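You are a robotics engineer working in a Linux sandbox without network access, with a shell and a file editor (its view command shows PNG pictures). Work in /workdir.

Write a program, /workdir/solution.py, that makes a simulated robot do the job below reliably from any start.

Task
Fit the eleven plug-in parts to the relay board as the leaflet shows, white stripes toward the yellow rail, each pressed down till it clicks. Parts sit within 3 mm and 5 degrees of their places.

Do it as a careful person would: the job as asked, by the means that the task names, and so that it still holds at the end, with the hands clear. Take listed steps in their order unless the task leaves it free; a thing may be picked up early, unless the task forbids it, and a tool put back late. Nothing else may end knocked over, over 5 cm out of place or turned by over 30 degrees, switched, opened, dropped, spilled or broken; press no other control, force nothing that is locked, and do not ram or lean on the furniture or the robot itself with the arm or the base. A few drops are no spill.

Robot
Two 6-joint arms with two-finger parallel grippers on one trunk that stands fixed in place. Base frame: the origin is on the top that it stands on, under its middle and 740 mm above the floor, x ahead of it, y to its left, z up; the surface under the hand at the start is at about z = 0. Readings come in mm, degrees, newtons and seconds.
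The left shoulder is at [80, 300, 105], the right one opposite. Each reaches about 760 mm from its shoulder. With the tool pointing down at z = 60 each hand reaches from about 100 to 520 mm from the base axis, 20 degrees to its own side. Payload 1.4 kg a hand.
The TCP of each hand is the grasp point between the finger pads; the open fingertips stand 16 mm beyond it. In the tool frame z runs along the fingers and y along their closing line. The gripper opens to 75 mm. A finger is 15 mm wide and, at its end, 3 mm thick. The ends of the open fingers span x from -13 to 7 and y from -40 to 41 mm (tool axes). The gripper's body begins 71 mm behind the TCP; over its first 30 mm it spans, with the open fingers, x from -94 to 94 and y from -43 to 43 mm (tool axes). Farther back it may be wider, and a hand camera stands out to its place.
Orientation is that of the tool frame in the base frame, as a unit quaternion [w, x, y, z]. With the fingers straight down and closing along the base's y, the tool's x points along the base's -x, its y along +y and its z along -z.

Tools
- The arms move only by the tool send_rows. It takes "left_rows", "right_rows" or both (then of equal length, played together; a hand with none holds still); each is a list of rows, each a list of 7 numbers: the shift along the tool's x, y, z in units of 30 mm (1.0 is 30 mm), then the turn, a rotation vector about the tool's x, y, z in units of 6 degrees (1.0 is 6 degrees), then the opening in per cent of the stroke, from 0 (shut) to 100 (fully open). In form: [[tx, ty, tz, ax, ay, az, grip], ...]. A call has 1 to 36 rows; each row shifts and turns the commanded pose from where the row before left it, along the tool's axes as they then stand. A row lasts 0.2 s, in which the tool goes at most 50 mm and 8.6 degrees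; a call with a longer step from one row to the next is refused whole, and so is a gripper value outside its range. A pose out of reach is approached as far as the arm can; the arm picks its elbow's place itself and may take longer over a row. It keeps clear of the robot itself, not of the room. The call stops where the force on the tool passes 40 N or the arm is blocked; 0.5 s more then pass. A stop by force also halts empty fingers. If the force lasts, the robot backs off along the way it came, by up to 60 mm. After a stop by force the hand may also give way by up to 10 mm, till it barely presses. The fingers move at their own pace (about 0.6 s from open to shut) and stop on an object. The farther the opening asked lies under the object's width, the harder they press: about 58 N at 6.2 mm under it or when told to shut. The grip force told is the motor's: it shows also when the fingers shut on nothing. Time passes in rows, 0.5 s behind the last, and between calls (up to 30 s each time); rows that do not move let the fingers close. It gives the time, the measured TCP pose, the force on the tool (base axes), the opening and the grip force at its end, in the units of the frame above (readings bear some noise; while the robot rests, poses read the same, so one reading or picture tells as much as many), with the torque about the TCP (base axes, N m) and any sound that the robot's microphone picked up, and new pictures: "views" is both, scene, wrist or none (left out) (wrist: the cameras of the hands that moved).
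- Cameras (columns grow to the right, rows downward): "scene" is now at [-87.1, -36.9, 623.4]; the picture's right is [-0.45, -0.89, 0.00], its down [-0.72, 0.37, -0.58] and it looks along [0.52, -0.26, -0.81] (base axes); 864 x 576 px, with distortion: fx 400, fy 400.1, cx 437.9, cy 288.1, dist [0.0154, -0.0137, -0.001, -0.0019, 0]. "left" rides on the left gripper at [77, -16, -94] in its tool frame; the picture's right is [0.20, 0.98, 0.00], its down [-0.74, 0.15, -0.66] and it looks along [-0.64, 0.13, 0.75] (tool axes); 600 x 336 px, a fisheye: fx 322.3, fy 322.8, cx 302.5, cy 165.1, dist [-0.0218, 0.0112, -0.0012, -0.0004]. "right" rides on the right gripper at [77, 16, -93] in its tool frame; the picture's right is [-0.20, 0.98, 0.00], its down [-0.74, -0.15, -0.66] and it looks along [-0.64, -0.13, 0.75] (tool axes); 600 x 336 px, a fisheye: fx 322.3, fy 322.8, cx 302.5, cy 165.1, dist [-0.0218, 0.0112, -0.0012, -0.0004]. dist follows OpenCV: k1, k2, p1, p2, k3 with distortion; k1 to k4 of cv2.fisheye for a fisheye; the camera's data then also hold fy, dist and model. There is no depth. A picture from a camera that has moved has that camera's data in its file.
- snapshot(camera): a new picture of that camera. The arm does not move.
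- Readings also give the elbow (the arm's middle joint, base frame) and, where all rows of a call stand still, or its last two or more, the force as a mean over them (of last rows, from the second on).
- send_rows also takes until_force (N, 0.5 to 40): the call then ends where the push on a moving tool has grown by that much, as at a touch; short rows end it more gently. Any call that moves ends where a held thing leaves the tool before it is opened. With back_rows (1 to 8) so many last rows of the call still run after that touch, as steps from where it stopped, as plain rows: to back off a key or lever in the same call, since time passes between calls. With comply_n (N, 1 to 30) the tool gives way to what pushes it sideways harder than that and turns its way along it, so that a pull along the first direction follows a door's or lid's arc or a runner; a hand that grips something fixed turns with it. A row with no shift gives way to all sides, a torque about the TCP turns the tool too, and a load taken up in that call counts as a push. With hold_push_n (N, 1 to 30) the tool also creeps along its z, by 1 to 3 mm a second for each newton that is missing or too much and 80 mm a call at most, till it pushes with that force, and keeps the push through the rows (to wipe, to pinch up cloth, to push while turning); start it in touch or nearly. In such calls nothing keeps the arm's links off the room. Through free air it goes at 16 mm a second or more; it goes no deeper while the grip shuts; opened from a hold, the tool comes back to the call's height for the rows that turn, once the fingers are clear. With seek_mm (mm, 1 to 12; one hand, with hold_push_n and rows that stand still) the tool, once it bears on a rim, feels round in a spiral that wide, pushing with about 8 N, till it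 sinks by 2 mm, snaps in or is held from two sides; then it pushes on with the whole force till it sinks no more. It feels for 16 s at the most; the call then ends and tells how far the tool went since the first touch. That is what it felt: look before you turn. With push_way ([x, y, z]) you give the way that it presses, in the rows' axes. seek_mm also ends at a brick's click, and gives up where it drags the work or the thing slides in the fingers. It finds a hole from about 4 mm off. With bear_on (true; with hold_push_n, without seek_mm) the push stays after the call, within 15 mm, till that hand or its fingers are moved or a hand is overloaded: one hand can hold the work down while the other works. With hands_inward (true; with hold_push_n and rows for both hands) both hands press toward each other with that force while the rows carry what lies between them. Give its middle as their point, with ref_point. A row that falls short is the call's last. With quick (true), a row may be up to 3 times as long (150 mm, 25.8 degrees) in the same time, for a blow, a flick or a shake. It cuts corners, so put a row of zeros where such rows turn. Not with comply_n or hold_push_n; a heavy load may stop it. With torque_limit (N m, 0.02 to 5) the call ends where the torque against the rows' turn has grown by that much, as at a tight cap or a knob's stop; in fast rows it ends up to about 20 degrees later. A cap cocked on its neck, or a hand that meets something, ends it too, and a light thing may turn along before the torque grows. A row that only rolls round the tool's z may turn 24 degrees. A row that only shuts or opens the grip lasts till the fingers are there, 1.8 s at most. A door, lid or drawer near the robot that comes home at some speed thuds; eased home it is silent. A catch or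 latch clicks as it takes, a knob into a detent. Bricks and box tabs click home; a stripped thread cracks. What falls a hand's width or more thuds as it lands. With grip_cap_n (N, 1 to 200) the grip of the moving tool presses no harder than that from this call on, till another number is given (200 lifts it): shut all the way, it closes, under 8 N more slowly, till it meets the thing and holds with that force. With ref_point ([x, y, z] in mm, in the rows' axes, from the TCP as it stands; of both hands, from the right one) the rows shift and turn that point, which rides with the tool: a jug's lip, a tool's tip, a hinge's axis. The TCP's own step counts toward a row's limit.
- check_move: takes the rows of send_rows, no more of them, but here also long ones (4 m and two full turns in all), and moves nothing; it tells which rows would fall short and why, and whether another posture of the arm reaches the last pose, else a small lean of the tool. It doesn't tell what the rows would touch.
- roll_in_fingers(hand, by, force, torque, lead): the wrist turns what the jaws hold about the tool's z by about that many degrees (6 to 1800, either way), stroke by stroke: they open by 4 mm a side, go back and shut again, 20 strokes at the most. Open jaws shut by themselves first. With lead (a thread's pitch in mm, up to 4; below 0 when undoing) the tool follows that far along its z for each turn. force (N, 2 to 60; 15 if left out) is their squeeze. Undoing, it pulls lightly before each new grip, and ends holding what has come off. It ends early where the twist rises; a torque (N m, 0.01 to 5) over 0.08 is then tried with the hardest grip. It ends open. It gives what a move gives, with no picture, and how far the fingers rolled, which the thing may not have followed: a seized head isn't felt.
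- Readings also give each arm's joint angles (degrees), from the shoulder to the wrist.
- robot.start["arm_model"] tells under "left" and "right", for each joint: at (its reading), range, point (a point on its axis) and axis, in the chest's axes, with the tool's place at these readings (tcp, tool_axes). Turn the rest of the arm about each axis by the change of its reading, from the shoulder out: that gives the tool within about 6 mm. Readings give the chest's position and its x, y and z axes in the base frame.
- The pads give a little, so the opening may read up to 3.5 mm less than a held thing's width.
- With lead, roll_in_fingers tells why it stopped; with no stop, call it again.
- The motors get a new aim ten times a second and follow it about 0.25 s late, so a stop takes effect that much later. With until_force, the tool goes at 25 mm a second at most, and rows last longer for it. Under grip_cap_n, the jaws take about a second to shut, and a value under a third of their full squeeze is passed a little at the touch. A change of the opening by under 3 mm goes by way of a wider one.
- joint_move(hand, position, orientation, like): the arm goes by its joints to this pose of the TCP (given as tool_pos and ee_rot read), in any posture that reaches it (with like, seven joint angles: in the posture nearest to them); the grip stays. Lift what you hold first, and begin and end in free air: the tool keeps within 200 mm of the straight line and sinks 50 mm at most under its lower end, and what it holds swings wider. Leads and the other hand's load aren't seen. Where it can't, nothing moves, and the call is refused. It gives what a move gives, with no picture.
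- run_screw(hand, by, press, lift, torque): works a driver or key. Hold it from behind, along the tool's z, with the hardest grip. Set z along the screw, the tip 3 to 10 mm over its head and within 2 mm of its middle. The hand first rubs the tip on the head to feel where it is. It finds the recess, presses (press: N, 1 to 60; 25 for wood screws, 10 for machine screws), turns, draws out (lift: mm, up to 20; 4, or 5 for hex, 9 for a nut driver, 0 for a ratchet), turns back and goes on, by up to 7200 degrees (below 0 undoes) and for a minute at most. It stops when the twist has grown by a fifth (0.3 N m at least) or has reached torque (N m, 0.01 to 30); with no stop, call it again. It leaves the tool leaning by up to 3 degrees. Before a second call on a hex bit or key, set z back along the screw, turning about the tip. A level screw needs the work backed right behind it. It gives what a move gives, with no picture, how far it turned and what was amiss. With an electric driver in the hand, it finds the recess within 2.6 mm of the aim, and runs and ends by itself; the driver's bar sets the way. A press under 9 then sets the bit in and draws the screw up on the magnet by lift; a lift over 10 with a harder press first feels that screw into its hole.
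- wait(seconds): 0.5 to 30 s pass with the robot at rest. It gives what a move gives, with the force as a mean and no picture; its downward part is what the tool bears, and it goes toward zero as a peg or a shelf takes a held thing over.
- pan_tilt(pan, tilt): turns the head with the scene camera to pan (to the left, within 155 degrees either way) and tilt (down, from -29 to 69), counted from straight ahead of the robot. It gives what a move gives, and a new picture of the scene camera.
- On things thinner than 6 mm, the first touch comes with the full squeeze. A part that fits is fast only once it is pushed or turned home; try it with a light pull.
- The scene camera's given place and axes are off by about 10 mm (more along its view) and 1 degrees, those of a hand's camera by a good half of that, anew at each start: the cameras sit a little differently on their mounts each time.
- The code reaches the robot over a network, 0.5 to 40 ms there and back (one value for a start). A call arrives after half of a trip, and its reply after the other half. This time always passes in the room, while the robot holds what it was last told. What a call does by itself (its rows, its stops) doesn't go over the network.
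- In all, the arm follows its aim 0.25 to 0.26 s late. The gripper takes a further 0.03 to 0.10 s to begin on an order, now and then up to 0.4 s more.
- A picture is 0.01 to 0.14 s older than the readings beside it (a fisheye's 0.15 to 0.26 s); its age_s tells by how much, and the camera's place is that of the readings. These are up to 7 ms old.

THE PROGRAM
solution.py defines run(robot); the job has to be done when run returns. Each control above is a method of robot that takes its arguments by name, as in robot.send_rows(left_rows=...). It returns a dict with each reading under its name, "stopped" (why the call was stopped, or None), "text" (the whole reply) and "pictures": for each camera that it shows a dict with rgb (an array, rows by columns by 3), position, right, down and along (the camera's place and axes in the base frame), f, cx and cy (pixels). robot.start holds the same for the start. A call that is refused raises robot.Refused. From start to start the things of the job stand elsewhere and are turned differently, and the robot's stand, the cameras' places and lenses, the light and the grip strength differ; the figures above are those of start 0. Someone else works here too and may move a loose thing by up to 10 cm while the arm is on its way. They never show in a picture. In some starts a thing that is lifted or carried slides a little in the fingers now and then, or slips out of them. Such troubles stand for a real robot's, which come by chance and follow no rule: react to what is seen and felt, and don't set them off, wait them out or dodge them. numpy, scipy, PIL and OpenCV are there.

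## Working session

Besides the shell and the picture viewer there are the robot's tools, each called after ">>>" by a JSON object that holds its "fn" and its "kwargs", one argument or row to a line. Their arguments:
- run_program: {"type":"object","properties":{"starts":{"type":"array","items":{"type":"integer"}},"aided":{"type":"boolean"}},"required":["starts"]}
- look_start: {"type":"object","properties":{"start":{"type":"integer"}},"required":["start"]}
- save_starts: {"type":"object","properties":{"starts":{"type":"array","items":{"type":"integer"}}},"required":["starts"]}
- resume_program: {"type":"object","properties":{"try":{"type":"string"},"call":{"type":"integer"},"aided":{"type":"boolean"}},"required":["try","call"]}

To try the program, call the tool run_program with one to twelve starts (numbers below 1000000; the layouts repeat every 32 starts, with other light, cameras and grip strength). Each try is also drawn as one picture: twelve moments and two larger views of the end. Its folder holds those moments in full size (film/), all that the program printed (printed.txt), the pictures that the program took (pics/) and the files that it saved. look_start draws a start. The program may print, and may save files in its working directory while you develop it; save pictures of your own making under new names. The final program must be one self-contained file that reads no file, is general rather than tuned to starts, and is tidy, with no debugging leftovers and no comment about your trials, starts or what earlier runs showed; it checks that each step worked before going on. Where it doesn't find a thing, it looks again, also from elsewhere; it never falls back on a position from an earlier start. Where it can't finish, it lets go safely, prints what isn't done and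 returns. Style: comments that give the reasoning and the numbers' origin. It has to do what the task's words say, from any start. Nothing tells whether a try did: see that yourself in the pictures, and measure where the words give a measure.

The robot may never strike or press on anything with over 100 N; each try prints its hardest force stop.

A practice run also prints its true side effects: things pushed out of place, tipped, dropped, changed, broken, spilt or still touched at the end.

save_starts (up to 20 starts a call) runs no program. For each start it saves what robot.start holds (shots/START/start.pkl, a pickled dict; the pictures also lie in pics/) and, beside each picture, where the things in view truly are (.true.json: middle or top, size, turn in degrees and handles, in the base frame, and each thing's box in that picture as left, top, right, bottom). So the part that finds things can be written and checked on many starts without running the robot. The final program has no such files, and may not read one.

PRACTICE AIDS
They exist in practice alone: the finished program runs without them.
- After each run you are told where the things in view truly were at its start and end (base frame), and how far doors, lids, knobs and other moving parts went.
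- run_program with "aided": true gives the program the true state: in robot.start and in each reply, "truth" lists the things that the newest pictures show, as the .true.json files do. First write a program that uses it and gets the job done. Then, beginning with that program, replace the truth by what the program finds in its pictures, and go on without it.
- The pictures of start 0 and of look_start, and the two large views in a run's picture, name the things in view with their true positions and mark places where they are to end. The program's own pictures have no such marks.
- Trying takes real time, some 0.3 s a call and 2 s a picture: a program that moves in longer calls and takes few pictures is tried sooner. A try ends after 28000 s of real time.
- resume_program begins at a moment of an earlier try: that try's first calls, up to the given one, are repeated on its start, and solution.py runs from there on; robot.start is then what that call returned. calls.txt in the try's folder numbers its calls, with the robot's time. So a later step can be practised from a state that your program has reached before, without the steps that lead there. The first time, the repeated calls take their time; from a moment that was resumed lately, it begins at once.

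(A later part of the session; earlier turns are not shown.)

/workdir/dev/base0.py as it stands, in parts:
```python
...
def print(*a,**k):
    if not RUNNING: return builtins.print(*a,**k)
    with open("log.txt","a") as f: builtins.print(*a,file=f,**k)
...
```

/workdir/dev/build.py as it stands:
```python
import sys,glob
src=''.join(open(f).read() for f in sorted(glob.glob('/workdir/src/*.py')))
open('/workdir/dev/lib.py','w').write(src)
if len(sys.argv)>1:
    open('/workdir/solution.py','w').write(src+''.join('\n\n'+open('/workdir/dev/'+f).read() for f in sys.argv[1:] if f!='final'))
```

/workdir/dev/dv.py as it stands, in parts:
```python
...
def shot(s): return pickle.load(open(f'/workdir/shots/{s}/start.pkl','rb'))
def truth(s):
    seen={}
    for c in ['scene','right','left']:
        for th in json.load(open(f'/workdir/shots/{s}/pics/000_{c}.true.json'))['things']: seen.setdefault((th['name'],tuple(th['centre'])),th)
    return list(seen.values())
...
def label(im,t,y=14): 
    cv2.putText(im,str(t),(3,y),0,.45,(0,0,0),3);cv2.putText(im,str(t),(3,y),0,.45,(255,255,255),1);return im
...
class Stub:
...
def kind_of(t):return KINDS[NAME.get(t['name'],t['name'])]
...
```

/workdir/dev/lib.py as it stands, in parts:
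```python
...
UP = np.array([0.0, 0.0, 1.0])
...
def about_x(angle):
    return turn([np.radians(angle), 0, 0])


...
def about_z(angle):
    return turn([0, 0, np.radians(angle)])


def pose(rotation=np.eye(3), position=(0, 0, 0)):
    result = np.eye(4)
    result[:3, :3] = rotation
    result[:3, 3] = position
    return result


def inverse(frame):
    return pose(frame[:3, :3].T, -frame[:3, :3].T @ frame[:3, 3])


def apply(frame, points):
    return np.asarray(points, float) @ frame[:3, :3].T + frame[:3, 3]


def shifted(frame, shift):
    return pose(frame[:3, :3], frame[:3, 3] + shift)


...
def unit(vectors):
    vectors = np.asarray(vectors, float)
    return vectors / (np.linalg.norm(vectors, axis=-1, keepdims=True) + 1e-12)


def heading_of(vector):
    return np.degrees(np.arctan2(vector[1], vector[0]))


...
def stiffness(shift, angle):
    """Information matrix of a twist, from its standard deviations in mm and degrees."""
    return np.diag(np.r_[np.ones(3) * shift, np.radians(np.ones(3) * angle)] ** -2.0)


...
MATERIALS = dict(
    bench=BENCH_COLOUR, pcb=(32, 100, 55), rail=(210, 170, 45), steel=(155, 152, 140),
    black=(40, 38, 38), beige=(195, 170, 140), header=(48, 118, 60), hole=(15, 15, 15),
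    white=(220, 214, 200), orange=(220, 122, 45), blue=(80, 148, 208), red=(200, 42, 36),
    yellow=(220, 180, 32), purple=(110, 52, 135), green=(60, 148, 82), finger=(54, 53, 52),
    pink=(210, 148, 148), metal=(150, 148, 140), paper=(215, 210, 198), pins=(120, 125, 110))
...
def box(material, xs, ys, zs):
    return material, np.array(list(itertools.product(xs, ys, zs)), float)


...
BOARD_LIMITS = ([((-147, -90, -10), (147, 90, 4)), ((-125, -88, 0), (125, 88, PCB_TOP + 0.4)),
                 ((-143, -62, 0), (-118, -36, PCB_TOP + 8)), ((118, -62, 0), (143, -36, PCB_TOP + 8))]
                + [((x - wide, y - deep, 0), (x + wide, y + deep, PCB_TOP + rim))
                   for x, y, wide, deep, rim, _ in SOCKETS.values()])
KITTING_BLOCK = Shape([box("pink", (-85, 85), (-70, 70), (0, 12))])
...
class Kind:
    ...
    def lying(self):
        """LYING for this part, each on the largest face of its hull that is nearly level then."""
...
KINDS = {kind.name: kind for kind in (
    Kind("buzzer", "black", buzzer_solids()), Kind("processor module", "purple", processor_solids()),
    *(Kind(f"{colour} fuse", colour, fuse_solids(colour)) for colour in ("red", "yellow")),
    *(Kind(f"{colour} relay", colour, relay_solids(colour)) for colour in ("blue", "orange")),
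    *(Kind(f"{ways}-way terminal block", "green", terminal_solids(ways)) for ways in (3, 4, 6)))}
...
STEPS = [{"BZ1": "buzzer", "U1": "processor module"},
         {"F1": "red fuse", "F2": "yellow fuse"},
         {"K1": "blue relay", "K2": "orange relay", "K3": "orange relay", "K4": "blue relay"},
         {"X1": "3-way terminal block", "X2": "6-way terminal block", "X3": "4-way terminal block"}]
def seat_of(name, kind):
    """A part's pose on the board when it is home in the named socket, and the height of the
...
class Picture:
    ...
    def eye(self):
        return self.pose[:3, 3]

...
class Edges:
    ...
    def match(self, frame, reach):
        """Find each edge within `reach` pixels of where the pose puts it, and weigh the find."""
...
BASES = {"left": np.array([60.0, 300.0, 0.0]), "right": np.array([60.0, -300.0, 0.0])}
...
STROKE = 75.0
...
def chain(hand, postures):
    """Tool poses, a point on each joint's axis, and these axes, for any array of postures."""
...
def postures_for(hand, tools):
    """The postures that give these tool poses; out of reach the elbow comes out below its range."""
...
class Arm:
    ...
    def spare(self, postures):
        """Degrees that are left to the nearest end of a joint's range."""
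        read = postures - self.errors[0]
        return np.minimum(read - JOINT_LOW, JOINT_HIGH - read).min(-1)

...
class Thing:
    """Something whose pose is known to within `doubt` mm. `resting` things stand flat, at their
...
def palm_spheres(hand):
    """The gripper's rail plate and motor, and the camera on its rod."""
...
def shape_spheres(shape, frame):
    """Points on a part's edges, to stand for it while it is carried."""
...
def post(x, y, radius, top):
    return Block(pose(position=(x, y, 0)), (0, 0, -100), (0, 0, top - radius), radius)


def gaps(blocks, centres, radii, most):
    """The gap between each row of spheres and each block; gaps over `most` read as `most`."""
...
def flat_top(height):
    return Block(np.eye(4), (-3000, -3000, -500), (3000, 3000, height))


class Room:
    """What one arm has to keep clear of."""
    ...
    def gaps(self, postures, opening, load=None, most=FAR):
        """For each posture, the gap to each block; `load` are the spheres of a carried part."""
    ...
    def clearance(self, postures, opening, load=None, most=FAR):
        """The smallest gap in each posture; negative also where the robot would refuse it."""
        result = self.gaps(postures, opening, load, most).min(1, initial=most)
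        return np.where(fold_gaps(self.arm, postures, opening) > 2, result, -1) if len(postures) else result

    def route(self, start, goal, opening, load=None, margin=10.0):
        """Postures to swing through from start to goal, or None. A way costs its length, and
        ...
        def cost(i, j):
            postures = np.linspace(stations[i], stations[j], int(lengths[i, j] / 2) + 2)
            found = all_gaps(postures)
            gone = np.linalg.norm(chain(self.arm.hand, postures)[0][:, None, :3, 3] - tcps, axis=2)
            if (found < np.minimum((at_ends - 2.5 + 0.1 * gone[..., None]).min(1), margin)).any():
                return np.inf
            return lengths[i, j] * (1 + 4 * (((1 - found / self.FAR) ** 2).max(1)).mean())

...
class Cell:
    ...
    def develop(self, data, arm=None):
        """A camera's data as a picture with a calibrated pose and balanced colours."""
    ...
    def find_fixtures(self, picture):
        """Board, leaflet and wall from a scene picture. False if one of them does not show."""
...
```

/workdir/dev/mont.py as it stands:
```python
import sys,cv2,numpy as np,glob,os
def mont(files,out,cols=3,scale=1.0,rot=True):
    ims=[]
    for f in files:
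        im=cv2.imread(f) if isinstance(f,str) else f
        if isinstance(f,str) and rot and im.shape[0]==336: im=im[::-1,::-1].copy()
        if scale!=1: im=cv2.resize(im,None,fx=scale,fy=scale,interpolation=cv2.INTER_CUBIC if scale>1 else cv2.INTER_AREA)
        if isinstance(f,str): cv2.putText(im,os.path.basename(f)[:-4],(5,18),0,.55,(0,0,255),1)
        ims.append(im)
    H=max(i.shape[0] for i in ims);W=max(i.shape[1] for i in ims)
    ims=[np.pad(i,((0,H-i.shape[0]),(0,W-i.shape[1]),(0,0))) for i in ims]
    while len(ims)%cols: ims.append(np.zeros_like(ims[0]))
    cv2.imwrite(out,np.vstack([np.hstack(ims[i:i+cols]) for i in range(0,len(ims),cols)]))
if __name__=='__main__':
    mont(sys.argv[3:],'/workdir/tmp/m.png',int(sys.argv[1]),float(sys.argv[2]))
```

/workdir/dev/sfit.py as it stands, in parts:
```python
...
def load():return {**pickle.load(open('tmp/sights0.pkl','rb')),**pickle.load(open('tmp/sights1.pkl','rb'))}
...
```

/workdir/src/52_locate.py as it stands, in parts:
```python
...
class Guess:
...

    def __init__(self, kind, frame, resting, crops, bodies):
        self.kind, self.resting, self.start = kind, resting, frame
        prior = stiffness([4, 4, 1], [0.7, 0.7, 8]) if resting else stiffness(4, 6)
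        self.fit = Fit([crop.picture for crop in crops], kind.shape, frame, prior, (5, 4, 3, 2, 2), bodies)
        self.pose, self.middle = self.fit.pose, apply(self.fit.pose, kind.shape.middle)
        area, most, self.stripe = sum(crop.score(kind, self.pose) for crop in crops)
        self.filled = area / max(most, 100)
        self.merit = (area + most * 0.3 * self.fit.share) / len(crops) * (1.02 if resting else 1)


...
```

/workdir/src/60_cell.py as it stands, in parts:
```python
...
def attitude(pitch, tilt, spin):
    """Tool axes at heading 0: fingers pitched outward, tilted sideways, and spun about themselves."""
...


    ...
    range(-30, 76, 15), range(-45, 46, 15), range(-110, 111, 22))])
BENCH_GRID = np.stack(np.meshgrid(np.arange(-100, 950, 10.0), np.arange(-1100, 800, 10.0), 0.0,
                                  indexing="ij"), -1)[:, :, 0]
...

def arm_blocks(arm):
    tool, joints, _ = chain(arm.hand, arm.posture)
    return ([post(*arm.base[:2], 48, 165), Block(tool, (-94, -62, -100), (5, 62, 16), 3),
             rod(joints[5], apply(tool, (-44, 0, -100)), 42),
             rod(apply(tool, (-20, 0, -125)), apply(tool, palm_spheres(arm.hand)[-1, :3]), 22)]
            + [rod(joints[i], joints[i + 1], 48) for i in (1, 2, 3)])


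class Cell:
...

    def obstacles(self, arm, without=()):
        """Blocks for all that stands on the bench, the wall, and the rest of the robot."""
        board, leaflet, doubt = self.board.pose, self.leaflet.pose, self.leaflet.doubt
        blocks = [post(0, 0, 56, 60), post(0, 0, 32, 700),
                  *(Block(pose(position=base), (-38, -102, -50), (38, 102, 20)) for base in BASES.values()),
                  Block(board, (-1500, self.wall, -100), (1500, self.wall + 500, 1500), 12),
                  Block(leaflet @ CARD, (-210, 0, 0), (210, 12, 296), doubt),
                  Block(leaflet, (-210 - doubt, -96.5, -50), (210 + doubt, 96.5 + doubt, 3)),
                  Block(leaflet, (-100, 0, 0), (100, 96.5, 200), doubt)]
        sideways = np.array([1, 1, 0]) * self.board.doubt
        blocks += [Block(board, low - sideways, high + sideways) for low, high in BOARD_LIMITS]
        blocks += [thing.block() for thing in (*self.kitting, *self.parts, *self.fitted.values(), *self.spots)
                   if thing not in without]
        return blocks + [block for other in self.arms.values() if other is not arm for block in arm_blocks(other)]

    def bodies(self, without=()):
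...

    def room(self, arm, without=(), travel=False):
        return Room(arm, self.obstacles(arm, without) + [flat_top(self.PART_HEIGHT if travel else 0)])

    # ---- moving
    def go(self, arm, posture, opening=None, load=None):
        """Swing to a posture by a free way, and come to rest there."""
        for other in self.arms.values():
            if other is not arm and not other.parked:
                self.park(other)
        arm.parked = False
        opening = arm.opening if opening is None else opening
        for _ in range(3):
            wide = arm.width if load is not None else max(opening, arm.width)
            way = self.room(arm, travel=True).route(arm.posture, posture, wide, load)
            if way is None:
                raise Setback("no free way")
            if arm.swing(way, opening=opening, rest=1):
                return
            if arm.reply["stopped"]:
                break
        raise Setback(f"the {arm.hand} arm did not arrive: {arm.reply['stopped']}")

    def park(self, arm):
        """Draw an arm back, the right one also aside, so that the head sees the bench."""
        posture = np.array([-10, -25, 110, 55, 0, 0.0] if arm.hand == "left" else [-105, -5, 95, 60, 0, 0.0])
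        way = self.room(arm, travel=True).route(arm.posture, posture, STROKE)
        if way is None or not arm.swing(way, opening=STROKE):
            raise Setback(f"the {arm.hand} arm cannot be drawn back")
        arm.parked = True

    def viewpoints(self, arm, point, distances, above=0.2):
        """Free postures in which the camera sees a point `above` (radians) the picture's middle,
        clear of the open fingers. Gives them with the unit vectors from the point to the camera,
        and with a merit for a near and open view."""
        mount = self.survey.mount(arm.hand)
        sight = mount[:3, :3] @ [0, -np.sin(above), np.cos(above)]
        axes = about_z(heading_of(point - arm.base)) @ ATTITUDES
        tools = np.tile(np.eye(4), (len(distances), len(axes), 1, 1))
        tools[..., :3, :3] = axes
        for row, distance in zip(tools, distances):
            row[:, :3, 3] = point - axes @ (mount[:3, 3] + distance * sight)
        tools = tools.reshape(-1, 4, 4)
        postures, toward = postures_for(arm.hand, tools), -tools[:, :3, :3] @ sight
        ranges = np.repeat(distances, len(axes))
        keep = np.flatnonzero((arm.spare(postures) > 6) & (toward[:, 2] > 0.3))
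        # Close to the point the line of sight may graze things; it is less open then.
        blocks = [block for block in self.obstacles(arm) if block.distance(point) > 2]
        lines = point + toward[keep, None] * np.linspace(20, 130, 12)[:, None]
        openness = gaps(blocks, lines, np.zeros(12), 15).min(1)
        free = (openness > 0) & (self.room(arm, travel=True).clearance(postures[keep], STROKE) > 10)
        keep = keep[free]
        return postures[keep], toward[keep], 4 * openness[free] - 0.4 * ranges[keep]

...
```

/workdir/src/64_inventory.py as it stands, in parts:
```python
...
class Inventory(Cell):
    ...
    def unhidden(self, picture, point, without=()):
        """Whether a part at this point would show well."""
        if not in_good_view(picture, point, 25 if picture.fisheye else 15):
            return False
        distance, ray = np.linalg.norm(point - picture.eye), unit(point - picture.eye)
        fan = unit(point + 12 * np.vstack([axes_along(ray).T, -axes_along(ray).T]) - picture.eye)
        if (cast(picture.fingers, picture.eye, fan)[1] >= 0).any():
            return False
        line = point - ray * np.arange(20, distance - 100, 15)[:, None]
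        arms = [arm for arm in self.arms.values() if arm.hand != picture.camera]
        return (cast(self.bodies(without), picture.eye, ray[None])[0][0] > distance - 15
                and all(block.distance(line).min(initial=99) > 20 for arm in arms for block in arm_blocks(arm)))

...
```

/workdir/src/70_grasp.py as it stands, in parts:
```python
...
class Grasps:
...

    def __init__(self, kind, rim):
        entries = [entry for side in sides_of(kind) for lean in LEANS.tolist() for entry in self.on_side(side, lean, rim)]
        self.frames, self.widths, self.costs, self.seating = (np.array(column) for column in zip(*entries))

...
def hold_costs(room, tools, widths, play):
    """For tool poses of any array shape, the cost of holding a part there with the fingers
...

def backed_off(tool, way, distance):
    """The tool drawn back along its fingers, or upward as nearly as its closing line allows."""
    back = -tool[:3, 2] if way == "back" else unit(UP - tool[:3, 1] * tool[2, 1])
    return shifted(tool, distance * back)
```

View /workdir/start0/pics/000_scene.png

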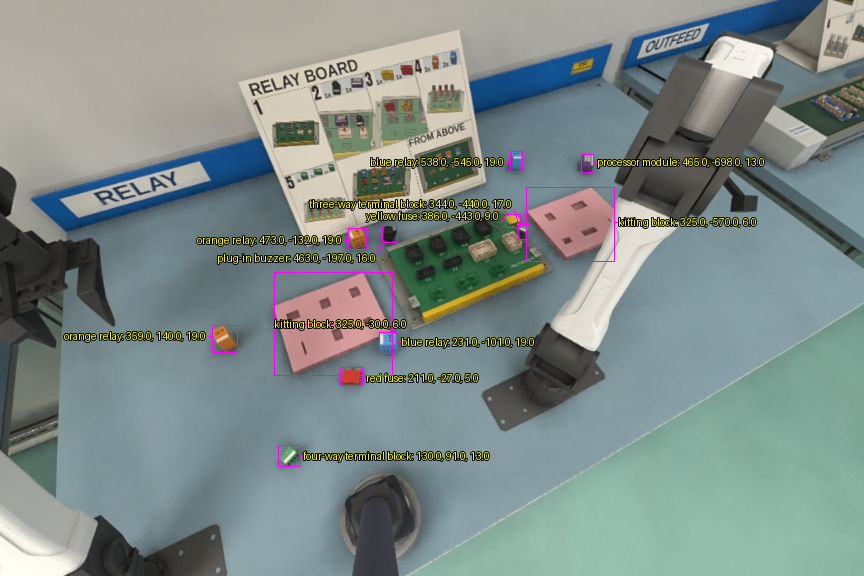

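```bash
cd /workdir; export OMP_NUM_THREADS=1 OPENBLAS_NUM_THREADS=1
python3 - <<'E'
import re
s=open('src/70_grasp.py').read()
s=s[:s.index('def backed_off')]
s=s.replace('''    def __init__(self, kind, rim):
        entries''','''    def __init__(self, kind):
        rim = next(seat_of(name, kind)[1] for step in STEPS for name in step if step[name] == kind.name)
        entries''')
s+='''grasps_on = functools.cache(Grasps)


def way_out(room, tool, opening, load=None, distance=40):
    """The end of the freest straight way from a tool pose, or None. Empty fingers leave a part
    sideways to their closing line; a load goes straight up where the arm can do that."""
    back, up = -tool[:3, 2], UP if load else unit(UP - tool[:3, 1] * tool[2, 1])
    found = []
    for rank, way in enumerate((up, unit(up + back), back)):
        line = np.array([shifted(tool, step * way) for step in np.linspace(0, distance, 9)])
        postures = postures_for(room.arm.hand, line)
        free = room.clearance(postures, opening, load and load.spheres, most=4)
        if room.arm.spare(postures).min() > 1.5 and free[1:].min() > min(free[0], 1) - 0.5:
            found.append((free[1:].mean() - rank * (1 if load else 0.1), rank, line[-1]))
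    return max(found)[2] if found else None


class Load:
    """A part in a hand: its pose in the tool frame, and the width at which it is held."""

    def __init__(self, kind, in_tool, width):
        self.kind, self.in_tool, self.width = kind, in_tool, width

    @property
    def spheres(self):
        return shape_spheres(self.kind.shape, self.in_tool)

    def body(self, tool):
        return self.kind.shape, tool @ self.in_tool
'''
open('src/70_grasp.py','w').write(s)

s=open('src/52_locate.py').read()
s=s.replace('''    def __init__(self, kind, frame, resting, crops, bodies):
        self.kind, self.resting, self.start = kind, resting, frame
        prior = stiffness([4, 4, 1], [0.7, 0.7, 8]) if resting else stiffness(4, 6)
''','''    def __init__(self, kind, frame, resting, crops, bodies, prior=None):
        self.kind, self.resting, self.start = kind, resting, frame
        if prior is None:
            prior = stiffness([4, 4, 1], [0.7, 0.7, 8]) if resting else stiffness(4, 6)
''')
open('src/52_locate.py','w').write(s)
E
cat > src/74_plan.py <<'E'

# ------------------------------------------------------------------- planning a part's way

class Plan:
    """The cheapest way of a part into its seat, if need be by way of bare places on the bench,
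    where it is set down to be taken anew or by the other hand."""

    REGRASP = 3.0       # what one more setting down costs, next to the costs of `hold_costs`
    PLAY = 3.0          # the least room between an open finger and the part

    def __init__(self, cell, kind, seats, without=()):
        self.cell, self.kind, self.seats, self.grasps = cell, kind, seats, grasps_on(kind)
        self.rooms = {arm: cell.room(arm, without, alone=True) for arm in cell.arms.values()}
        self.seating = {arm: np.where(self.grasps.seating, self.holding(arm, seats).min(0), np.inf)
                        for arm in self.rooms}

    def holding(self, arm, frames):
        """Costs of holding the part in each of these poses (rows) by each grasp (columns)."""
        return hold_costs(self.rooms[arm], frames[:, None] @ self.grasps.frames, self.grasps.widths, self.PLAY)

    @functools.cached_property
    def stops(self):
        """Poses in which the part can be set down, the cost of going on from each, and for each
        arm the cost of bringing it there, and on, by each grasp."""
        kind, frames, risks = self.kind, [], []
        # A fuse cannot stand on its blades, and a part on its top gains nothing.
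        ways = [way for way in kind.lying[:5] if kind.striped or abs(way[2, 0]) < 0.1 and way[2, 2] < 0.5]
        for place, way, heading in itertools.product(self.cell.bare_places(), ways, range(0, 360, 15)):
            axes = about_z(heading) @ way
            middle, lowest = axes @ kind.shape.middle, (kind.shape.hull @ axes[2]).min()
            frames.append(pose(axes, place - (*middle[:2], lowest)))
            risks.append(self.REGRASP + (way[2, 2] < 0.5))
        frames = np.array(frames).reshape(-1, 4, 4)
        holds = {arm: self.holding(arm, frames) for arm in self.rooms}
        onward = self.seating
        for _ in range(3):
            values = risks + np.min([(holds[arm] + self.grasps.costs + onward[arm]).min(1) for arm in holds], 0)
            onward = {arm: np.minimum(self.seating[arm], (holds[arm] + values[:, None]).min(0, initial=np.inf))
                      for arm in holds}
        return frames, values, onward

    def picks(self, part, penalty):
        """The arms and grasps to take the part with, and their costs, cheapest first."""
        here = {arm: self.holding(arm, part.pose[None])[0] + self.grasps.costs + penalty(arm) for arm in self.rooms}
        costs = {arm: here[arm] + self.seating[arm] for arm in here}
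        # A way by a bare place costs 7 or so at the least; it need not be planned if it cannot win.
        if min(cost.min() for cost in costs.values()) > 7:
            costs = {arm: here[arm] + self.stops[2][arm] for arm in here}
        return sorted(((cost[index], arm, index) for arm, cost in costs.items()
                       for index in np.flatnonzero(cost < np.inf)), key=lambda entry: entry[0])

    def destinations(self, arm, load, may_seat=True):
        """Where a part, held as it is, can go: (is a seat, pose), the best first."""
        def costs(frames):
            return hold_costs(self.rooms[arm], frames @ inverse(load.in_tool), load.width, self.PLAY - 1)

        seating = costs(self.seats) if may_seat else np.full(len(self.seats), np.inf)
        for index in np.argsort(seating):
            if seating[index] < 6:
                yield True, self.seats[index]
        frames, values, _ = self.stops
        staging = costs(frames) + np.minimum(values, 100)
        for index in np.argsort(staging)[:20]:
            if staging[index] < np.inf:
                yield False, frames[index]
E
python3 - <<'E'
s=open('/workdir/src/60_cell.py').read()
s=s.replace('''    def obstacles(self, arm, without=()):
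        """Blocks for all that stands on the bench, the wall, and the rest of the robot."""''','''    def obstacles(self, arm, without=(), alone=False):
        """Blocks for all that stands on the bench, the wall, and the rest of the robot. `alone`
        takes the other arm to be drawn back by then."""''')
s=s.replace('''        return blocks + [block for other in self.arms.values() if other is not arm for block in arm_blocks(other)]
''','''        for other in self.arms.values():
            if other is not arm:
                blocks += arm_blocks(other.hand, PARKED[other.hand] if alone else other.posture)
        return blocks
''')
s=s.replace('''def arm_blocks(arm):
    tool, joints, _ = chain(arm.hand, arm.posture)
    return ([post(*arm.base[:2], 48, 165),''','''def arm_blocks(hand, posture):
    tool, joints, _ = chain(hand, posture)
    return ([post(*BASES[hand][:2], 48, 165),''').replace('palm_spheres(arm.hand)[-1, :3]','palm_spheres(hand)[-1, :3]')
s=s.replace('''    def room(self, arm, without=(), travel=False):
        return Room(arm, self.obstacles(arm, without) + [flat_top(self.PART_HEIGHT if travel else 0)])
''','''    def room(self, arm, without=(), travel=False, alone=False):
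        return Room(arm, self.obstacles(arm, without, alone) + [flat_top(self.PART_HEIGHT if travel else 0)])

    def bare_places(self):
        """Free places on the bench where the hands can stand in the most attitudes: one for
        each arm, and two for both."""
        inner = cv2.erode(self.bare.astype(np.uint8), np.ones((7, 7))) > 0
        points = BENCH_GRID[::3, ::3][inner[::3, ::3]]
        blocks = self.obstacles(None, alone=True)
        free = gaps(blocks, points[:, None] + UP, np.zeros(1), 90).min(1)
        points, free = points[free > 40], free[free > 40]
        scopes = []
        for arm in self.arms.values():
            headings = np.array([about_z(heading_of(point - arm.base)) for point in points])
            tools = np.tile(np.eye(4), (len(points), len(LEANING), 1, 1))
            tools[..., :3, :3] = headings[:, None] @ LEANING
            tools[..., :3, 3] = points[:, None] + 14 * UP - 8 * tools[..., :3, 2]
            costs = hold_costs(self.room(arm, alone=True), tools, 30.0, 5)
            scopes.append((1 / costs).sum(1) * (1 + free / 90))
        places = []
        for scope in (*scopes, *[np.minimum(*scopes) + 0.1 * np.sqrt(np.prod(scopes, 0))] * 2):
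            scope = scope * np.all([np.linalg.norm(points - place, axis=1) > 80 for place in places] + [scope > 0], 0)
            if scope.any():
                places.append(points[scope.argmax()])
        return places
''')
s=s.replace('''BENCH_GRID =''','''LEANING = np.array([attitude(pitch, 0, spin) for pitch in (-42, -20, 0, 25, 45) for spin in (-90, 0, 90)])
# Drawn back, the right arm also aside, the arms leave the bench free for the head to see.
PARKED = {"left": np.array([-10, -25, 110, 55, 0, 0.0]), "right": np.array([-105, -5, 95, 60, 0, 0.0])}
BENCH_GRID =''',1)
s=s.replace('''        """Draw an arm back, the right one also aside, so that the head sees the bench."""
        posture = np.array([-10, -25, 110, 55, 0, 0.0] if arm.hand == "left" else [-105, -5, 95, 60, 0, 0.0])
        way = self.room(arm, travel=True).route(arm.posture, posture, STROKE)''','''        way = self.room(arm, travel=True).route(arm.posture, PARKED[arm.hand], STROKE)''')
s=s.replace("blocks = [block for block in self.obstacles(arm) if","blocks = [block for block in self.obstacles(arm, alone=True) if")
s=s.replace("(self.room(arm, travel=True).clearance(postures[keep], STROKE) > 10)","(self.room(arm, travel=True, alone=True).clearance(postures[keep], STROKE) > 10)")
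open('/workdir/src/60_cell.py','w').write(s)
s=open('/workdir/src/64_inventory.py').read()
s=s.replace("for arm in arms for block in arm_blocks(arm)))","\n                        for arm in arms for block in arm_blocks(arm.hand, arm.posture)))").replace("> 20 \n","> 20\n")
open('/workdir/src/64_inventory.py','w').write(s)
E
python3 dev/build.py
cat > /tmp/a.py <<'E'
import sys;sys.path.insert(0,'/workdir/dev')
from dv import *
for t in truth(0): print(t)
E
python3 /tmp/a.py
```

```text
{'name': 'blue relay', 'centre': [231.0, -101.0, 19.0], 'size': [21.0, 27.0, 38.0], 'yaw': 160.0, 'tilt': 0, 'foot_top_z': [0.0, 38.0], 'box': [379, 332, 397, 353]}
{'name': 'orange relay', 'centre': [473.0, -132.0, 19.0], 'size': [21.0, 27.0, 38.0], 'yaw': -178.0, 'tilt': 0, 'foot_top_z': [0.0, 38.0], 'box': [348, 228, 366, 249]}
{'name': 'orange relay', 'centre': [359.0, 140.0, 19.0], 'size': [21.0, 27.0, 38.0], 'yaw': -80.0, 'tilt': 0, 'foot_top_z': [0.0, 38.0], 'box': [212, 325, 237, 352]}
{'name': 'blue relay', 'centre': [538.0, -545.0, 19.0], 'size': [21.0, 27.0, 38.0], 'yaw': -112.0, 'tilt': 0, 'foot_top_z': [0.0, 38.0], 'box': [510, 151, 522, 171]}
{'name': 'red fuse', 'centre': [211.0, -27.0, 5.0], 'size': [30.0, 10.0, 28.0], 'yaw': -118.0, 'tilt': 88, 'foot_top_z': [-1.0, 10.0], 'box': [340, 367, 362, 385]}
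{'name': 'yellow fuse', 'centre': [386.0, -443.0, 9.0], 'size': [30.0, 10.0, 28.0], 'yaw': 86.0, 'tilt': 88, 'foot_top_z': [3.0, 14.0], 'box': [505, 214, 520, 227]}
{'name': 'processor module', 'centre': [465.0, -698.0, 13.0], 'size': [40.0, 25.0, 26.0], 'yaw': -38.0, 'tilt': 0, 'foot_top_z': [0.0, 26.0], 'box': [581, 154, 593, 172]}
{'name': 'plug-in buzzer', 'centre': [463.0, -197.0, 16.0], 'size': [21.0, 28.0, 31.0], 'yaw': 47.0, 'tilt': 0, 'foot_top_z': [0.0, 31.0], 'box': [382, 225, 397, 242]}
{'name': 'three-way terminal block', 'centre': [344.0, -440.0, 17.0], 'size': [15.0, 15.0, 26.0], 'yaw': -149.0, 'tilt': 0, 'foot_top_z': [4.0, 30.0], 'box': [518, 224, 529, 239]}
{'name': 'six-way terminal block', 'centre': [329.0, -723.0, 13.0], 'size': [30.0, 15.0, 26.0], 'yaw': -167.0, 'tilt': 0, 'foot_top_z': [0.0, 26.0]}
{'name': 'four-way terminal block', 'centre': [130.0, 91.0, 13.0], 'size': [20.0, 15.0, 26.0], 'yaw': -64.0, 'tilt': 0, 'foot_top_z': [0.0, 26.0], 'box': [278, 445, 299, 466]}
{'name': 'kitting block', 'centre': [325.0, -570.0, 6.0], 'size': [170.0, 140.0, 12.0], 'yaw': -90.0, 'tilt': 0, 'foot_top_z': [0.0, 12.0], 'box': [526, 187, 614, 261]}
{'name': 'kitting block', 'centre': [325.0, -30.0, 6.0], 'size': [170.0, 140.0, 12.0], 'yaw': -90.0, 'tilt': 0, 'foot_top_z': [0.0, 12.0], 'box': [274, 272, 392, 375]}
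```

```bash
cd /workdir; export OMP_NUM_THREADS=1 OPENBLAS_NUM_THREADS=1
cat > dev/plans.py <<'E'
import sys;sys.path.insert(0,'/workdir/dev')
from dv import *
def true_cell(s,cls=Inventory,flip=0):
    c=cls(Stub(shot(s)));P=c.develop(c.robot.start['pictures']['scene']);c.find_fixtures(P)
    c.board.doubt=1.5;c.leaflet.doubt=4
    x,y=BENCH_GRID[...,0],BENCH_GRID[...,1]
    loc=apply(inverse(c.board.pose),BENCH_GRID);c.bare=(np.abs(loc[...,0])<500)&(loc[...,1]>-300)&(loc[...,1]<c.wall)
    for t in truth(s):
        if t['name']=='kitting block':c.kitting.append(Thing('k',KITTING_BLOCK,pose(about_z(t['yaw']),t['centre'][:2]+[0]),doubt=1.5));continue
        try:k=kind_of(t)
        except KeyError:continue
        R=about_z(t['yaw'])@about_x(t['tilt']*(1-2*flip))
        T=pose(R,t['centre']-R@k.shape.middle);T[2,3]+=max(t['foot_top_z'][0],0)-apply(T,k.shape.hull)[:,2].min()
        c.parts.append(Thing(k,k.shape,T,True,1.0));c.parts[-1].t=t
    return c
if __name__=='__main__':
  for s in map(int,sys.argv[1:]):
    c=true_cell(s,flip=s%2);t0=time.time();out=[]
    pl=c.bare_places();print(s,'board',c.board.pose[:2,3].round(),round(heading_of(c.board.pose[:,0])),'places',[p[:2].astype(int).tolist() for p in pl],'%.1fs'%(time.time()-t0))
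    for st in STEPS:
        for n,k in st.items():
            k=KINDS[k];S=c.board.pose@seat_of(n,k)[0];seats=np.array([S]+[S@pose(about_z(180))]*(not k.striped))
            ps=[p for p in c.parts if p.kind is k]
            if ps:
                p=ps[0];t0=time.time();P=Plan(c,k,seats,[p]);r=P.picks(p,lambda a:0)
                if not r:out.append(f"{n}:NONE(r{min(np.linalg.norm(p.middle-b) for b in BASES.values()):.0f},t{p.t['tilt']},seat{min(v.min() for v in P.seating.values()):.1f})")
                else:
                    cost,a,i=r[0];direct='stops' not in P.__dict__ or P.seating[a][i]<=P.stops[2][a][i]
                    out.append(f"{n}:{a.hand[0]}{'' if direct else '*'}{cost:.0f}"+(f"t{p.t['tilt']}" if p.t['tilt'] and k.striped else '')+('(%.0fs)'%(time.time()-t0) if time.time()-t0>8 else ''))
                c.parts.remove(p)
            c.fitted[n]=Thing(k,k.shape,S,doubt=1)
    print('   ',*out,flush=True)
E
(python3 dev/plans.py $(seq 0 15) > /tmp/p1.txt 2>&1 & python3 dev/plans.py $(seq 16 31) > /tmp/p2.txt 2>&1; wait); cat /tmp/p1.txt /tmp/p2.txt
```

```text
0 board [ 330. -300.] -91 places [[230, 160], [170, -530], [200, 70], [140, -80]] 0.3s
    BZ1:r2 U1:r3 F1:r4 F2:NONE(r356,t88,seat0.5) K1:r1 K2:r2 K3:r2 K4:r2 X1:r2 X2:r2 X3:r2
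1 board [ 334. -199.] -91 places [[260, 250], [140, -560], [170, -80], [170, 100]] 0.3s
    BZ1:r3 U1:r3t20 F1:l4 K1:r3t65 K2:l2 K3:l*6 K4:r2 X1:r2 X2:r2 X3:r4
2 board [ 446. -185.] -46 places [[320, 310], [260, -350], [170, -110], [170, 100]] 0.2s
    BZ1:r2 U1:r2 F1:NONE(r456,t89,seat0.5) F2:r*9 K1:r1 K2:r2 K3:r2 K4:r2 X1:r2t11 X2:NONE(r708,t0,seat0.3) X3:r*6
3 board [ 441. -170.] -44 places [[320, 310], [320, -350], [140, -80], [170, 130]] 0.2s
    BZ1:r2 U1:r2 F1:l*9 F2:r*9 K1:r2 K2:r4t78 K3:r2 K4:NONE(r687,t0,seat0.3) X1:r2 X2:r2 X3:r3
4 board [ 378. -188.] -45 places [[320, 250], [290, -410], [260, 100], [350, 40]] 0.3s
    BZ1:l*12t90 U1:r3 F1:l*9 F2:r3 K1:r2 K2:r1 K3:r2 K4:r2 X1:r3 X2:r*6 X3:r2
5 board [ 351. -194.] -90 places [[170, -110], [110, -590], [200, 100], [110, 100]] 0.2s
    BZ1:r2 U1:r3 F1:l4 F2:r*9 K1:l2 K2:r2 K3:l*6 K4:r3t90 X1:r2 X2:r*7 X3:r2
6 board [ 379. -120.] -46 places [[290, 340], [290, -380], [170, -110], [-100, 70]] 0.3s
    BZ1:r*12t118 U1:r2 F1:NONE(r351,t94,seat0.5) F2:NONE(r464,t88,seat0.5) K1:r1 K2:r2 K3:r2 K4:r*8t90 X1:r3 X2:r2 X3:l*6
7 board [ 339. -185.] -89 places [[170, 40], [140, -560], [170, 130], [170, -50]] 0.3s
    BZ1:r2 U1:r3 F1:l*9 F2:r4 K1:l2 K2:l2 K3:l*6 K4:r3 X1:r2 X2:r2 X3:r2
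8 board [ 444. -189.] -45 places [[320, 310], [380, -470], [170, -110], [110, 100]] 0.2s
    BZ1:l*7 U1:r3 F1:l*9 F2:NONE(r598,t88,seat0.5) K1:r1 K2:r2 K3:r2 K4:r2 X1:r2 X2:r2 X3:r2
9 board [ 344. -209.] -91 places [[170, 70], [170, -530], [140, -80], [110, 130]] 0.3s
    BZ1:r2 U1:r2 F1:r4 F2:r*9 K1:l2 K2:l2 K3:r2 K4:r2 X1:r2 X2:r2 X3:r2
10 board [ 441. -189.] -45 places [[320, 280], [290, -320], [350, 10], [110, -110]] 0.2s
    BZ1:r2 U1:NONE(r733,t0,seat0.8) F1:l*10 F2:r4 K1:r2 K2:r2 K3:r2 K4:r2 X1:r2 X2:r2 X3:r2
11 board [ 338. -195.] -90 places [[290, 250], [230, -470], [170, 70], [140, -20]] 0.3s
    BZ1:r3 U1:r2 F1:r*9 F2:r*12 K1:r1 K2:l*8t95 K3:r2 K4:r1 X1:r2 X2:r2 X3:r2
12 board [ 348. -189.] -89 places [[320, 280], [110, -590], [170, -20], [200, -110]] 0.3s
    BZ1:l*11t90 U1:r2 F1:l4 F2:NONE(r405,t107,seat0.5) K1:l2 K2:r2 K3:r2 K4:r1 X1:r2 X2:r*6 X3:r2
13 board [ 349. -201.] -90 places [[170, 70], [80, -560], [200, -80], [170, 160]] 0.3s
    BZ1:r2 U1:r2 F1:r*9 F2:r*9 K1:r1 K2:r2 K3:r3 K4:r1 X1:r2 X2:NONE(r382,t0,seat0.3) X3:l2
14 board [ 334. -198.] -91 places [[320, 250], [80, -560], [200, 10], [200, 100]] 0.3s
    BZ1:r2 U1:r3t20 F1:l4 F2:NONE(r274,t88,seat0.5) K1:r1 K2:l2 K3:l*6t65 K4:r2 X1:r2 X2:r2 X3:r2
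15 board [ 457. -178.] -44 places [[320, 280], [290, -320], [170, -110], [110, -50]] 0.2s
    BZ1:r4 U1:r4t14 F1:r*9 F2:NONE(r711,t88,seat0.5) K1:r*7t90 K2:r*7t82 K3:r*6 K4:r2 X1:NONE(r609,t0,seat0.3) X2:NONE(r600,t0,seat0.3) X3:r2
16 board [ 449. -173.] -44 places [[290, 310], [290, -320], [170, 160], [350, 70]] 0.2s
    BZ1:r2 U1:NONE(r534,t0,seat0.8) F1:r*9 F2:r*10 K1:r1 K2:r2 K3:r2 K4:NONE(r737,t90,seat0.3) X1:r2 X2:r2 X3:r2
17 board [ 338. -184.] -89 places [[380, 280], [170, -530], [170, -50], [140, 40]] 0.3s
    BZ1:r2 U1:r2 F1:l*9 F2:r*9 K1:r2 K2:r1 K3:l2 K4:r1 X1:r2 X2:r2 X3:l2
18 board [ 442. -197.] -46 places [[320, 280], [290, -410], [110, -110], [320, 70]] 0.2s
    BZ1:l*7t39 U1:NONE(r745,t0,seat0.8) F1:l*9 F2:NONE(r589,t88,seat0.5) K1:r1 K2:r2 K3:r2 K4:r2 X1:r2 X2:NONE(r733,t0,seat0.3) X3:l*7t90
19 board [ 448. -183.] -45 places [[320, 310], [290, -380], [110, 100], [170, 160]] 0.2s
    BZ1:r2 U1:r2 F1:r*9 F2:r*10 K1:r*7t90 K2:r2 K3:r2 K4:NONE(r717,t0,seat0.3) X1:r3 X2:r*8t90 X3:r2
20 board [ 452. -178.] -45 places [[320, 280], [290, -380], [170, -110], [170, 100]] 0.2s
    BZ1:NONE(r299,t90,seat0.4) U1:r3 F1:r*9 F2:NONE(r609,t88,seat0.5) K1:r2 K2:r2 K3:r2 K4:r2 X1:r*7 X3:r2
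21 board [ 442. -181.] -45 places [[320, 310], [320, -410], [170, -110], [170, 130]] 0.3s
    BZ1:l*7 U1:r*7 F1:NONE(r329,t86,seat0.5) F2:NONE(r756,t88,seat0.5) K1:r2 K2:r2 K3:r*6 K4:r2 X1:r2 X2:r*8t90 X3:r2
22 board [ 440. -188.] -45 places [[320, 310], [290, -380], [140, -80], [170, 130]] 0.2s
    BZ1:r2 U1:NONE(r716,t0,seat0.8) F1:r2 F2:NONE(r532,t88,seat0.5) K1:r1 K2:r2 K3:r2 K4:r*6 X1:r*7 X2:r2 X3:l*6
23 board [ 353. -190.] -89 places [[320, 250], [110, -590], [170, 10], [170, -80]] 0.3s
    BZ1:r2 U1:r2 F1:l*9 F2:NONE(r240,t108,seat0.5) K1:l3 K2:l2 K3:r3 K4:r2 X1:r2 X2:r2 X3:r2
24 board [ 369. -181.] -45 places [[260, 130], [290, -350], [380, 10], [110, -80]] 0.4s
    BZ1:r2 U1:r2 F1:NONE(r225,t88,seat0.5) F2:NONE(r544,t88,seat0.5) K1:r2 K2:l*7t90 K3:r1 K4:r2 X1:r2 X2:r*7 X3:r3
25 board [ 445. -174.] -45 places [[320, 280], [320, -320], [170, 130], [380, 40]] 0.2s
    BZ1:r2 U1:NONE(r719,t0,seat0.8) F1:r4 F2:NONE(r613,t88,seat0.5) K1:r2 K2:r2 K3:r*7t90 K4:r2 X1:r2 X2:r2 X3:NONE(r398,t0,seat0.3)
26 board [ 382. -190.] -45 places [[290, 280], [290, -410], [320, 40], [230, 130]] 0.2s
    BZ1:r2 U1:r*7 F1:l*11 F2:r*11 K1:l2 K2:r1 K3:r2 K4:r3 X1:r2 X2:r*13t90 X3:r2
27 board [ 393. -238.] -46 places [[290, 190], [260, -470], [110, 100], [170, 160]] 0.3s
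    BZ1:r2 U1:r3 F1:r*9 F2:NONE(r517,t88,seat0.5) K1:r2 K2:l2 K3:r2t66 K4:NONE(r727,t0,seat0.2) X1:r2 X2:r2 X3:r2
28 board [ 376. -106.] -45 places [[260, 400], [410, -500], [170, -140], [110, -50]] 0.2s
    BZ1:r2 U1:r2t14 F1:NONE(r150,t88,seat0.5) F2:l4 K1:r1 K2:l3 K3:r1 K4:r2 X1:r*7 X2:r2 X3:r2
29 board [ 456. -183.] -45 places [[320, 280], [320, -410], [140, -80], [200, -140]] 0.2s
    BZ1:r2 U1:r2 F1:l*9 F2:r*9 K1:r2 K2:r2 K3:r2 K4:NONE(r745,t0,seat0.3) X1:r2 X2:r2 X3:r2
30 board [ 462. -190.] -45 places [[320, 280], [290, -380], [170, 130], [200, -140]] 0.2s
    BZ1:r2 U1:r2 F1:r4 F2:NONE(r731,t88,seat0.5) K1:NONE(r432,t90,seat0.2) K2:r2 K3:r2 K4:r4 X1:r2 X2:NONE(r544,t0,seat0.3) X3:l*6
31 board [ 390. -248.] -44 places [[290, 190], [290, -410], [200, 100], [320, 40]] 0.2s
    BZ1:r2 U1:NONE(r675,t0,seat0.8) F1:r*9 F2:NONE(r485,t123,seat0.5) K1:r1 K2:r2 K3:r1 K4:r2 X1:r2 X2:r4t90 X3:r2
```

```bash
cd /workdir; export OMP_NUM_THREADS=1 OPENBLAS_NUM_THREADS=1
cat > /tmp/a.py <<'E'
import sys;sys.path.insert(0,'/workdir/dev')
from plans import *
cases='0F2 2F1 6F1 6F2 8F2 12F2 13X2 14F2 15X1 15X2 16U1 18F2 20BZ1 20F2 21F1 22F2 23F2 24F1 24F2 25F2 25X3 27F2 28F1 30K1 30X2 31U1 31F2'.split()
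import re
ims=[]
for cs in cases:
    s,n=re.match(r'(\d+)(.*)',cs).groups();s=int(s);c=true_cell(s,flip=s%2)
    k=KINDS[[st[n] for st in STEPS if n in st][0]];p=[p for p in c.parts if p.kind is k][0]
    im=np.full((240,240,3),235,np.uint8);o=p.middle
    def poly(T,S,col):
        pts=apply(T,S)[:,:2]-o[:2];uv=np.c_[120-pts[:,1],120-pts[:,0]]
        cv2.fillConvexPoly(im,cv2.convexHull((uv*8).astype(np.int32)),col,cv2.LINE_AA,3)
    for (lo,hi),col in zip(BOARD_LIMITS,[(170,170,170),(80,150,80)]+[(60,60,60)]*20):poly(c.board.pose,box('pcb',*zip(lo,hi))[1],col)
    poly(c.leaflet.pose,box('pcb',(-210,210),(-96.5,96),(0,1))[1],(255,255,255))
    poly(c.board.pose,box('pcb',(-900,900),(c.wall,c.wall+100),(0,1))[1],(200,100,0))
    for b in BASES.values():poly(pose(position=b),box('pcb',(-38,38),(-102,102),(0,1))[1],(90,90,90))
    for b in c.kitting:poly(b.pose,b.shape.corners,(190,180,240))
    for q in c.parts:
        for m,pts in q.shape.solids:poly(q.pose,pts,tuple(int(v) for v in MATERIALS[m][::-1]))
    b=min(BASES.values(),key=lambda b:np.linalg.norm(b-o));d=unit((b-o)[:2])
    cv2.line(im,(int(120-d[1]*30),int(120-d[0]*30)),(int(120-d[1]*70),int(120-d[0]*70)),(0,0,255),1)
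    P=Plan(c,k,np.array([c.board.pose@seat_of(n,k)[0]]),[p])
    nf=[int(np.isfinite(P.holding(a,p.pose[None])).sum()) for a in P.rooms]
    label(im,f"{cs} r{np.linalg.norm((b-o)[:2]):.0f} t{p.t['tilt']} z{p.t['foot_top_z'][0]:.0f} {nf}");cv2.rectangle(im,(0,0),(239,239),(0,0,0));ims.append(im)
while len(ims)%7:ims.append(ims[0]*0)
cv2.imwrite('tmp/m.png',np.vstack([np.hstack(ims[i:i+7]) for i in range(0,len(ims),7)]))
E
python3 /tmp/a.py
```

```text
(no output)
```

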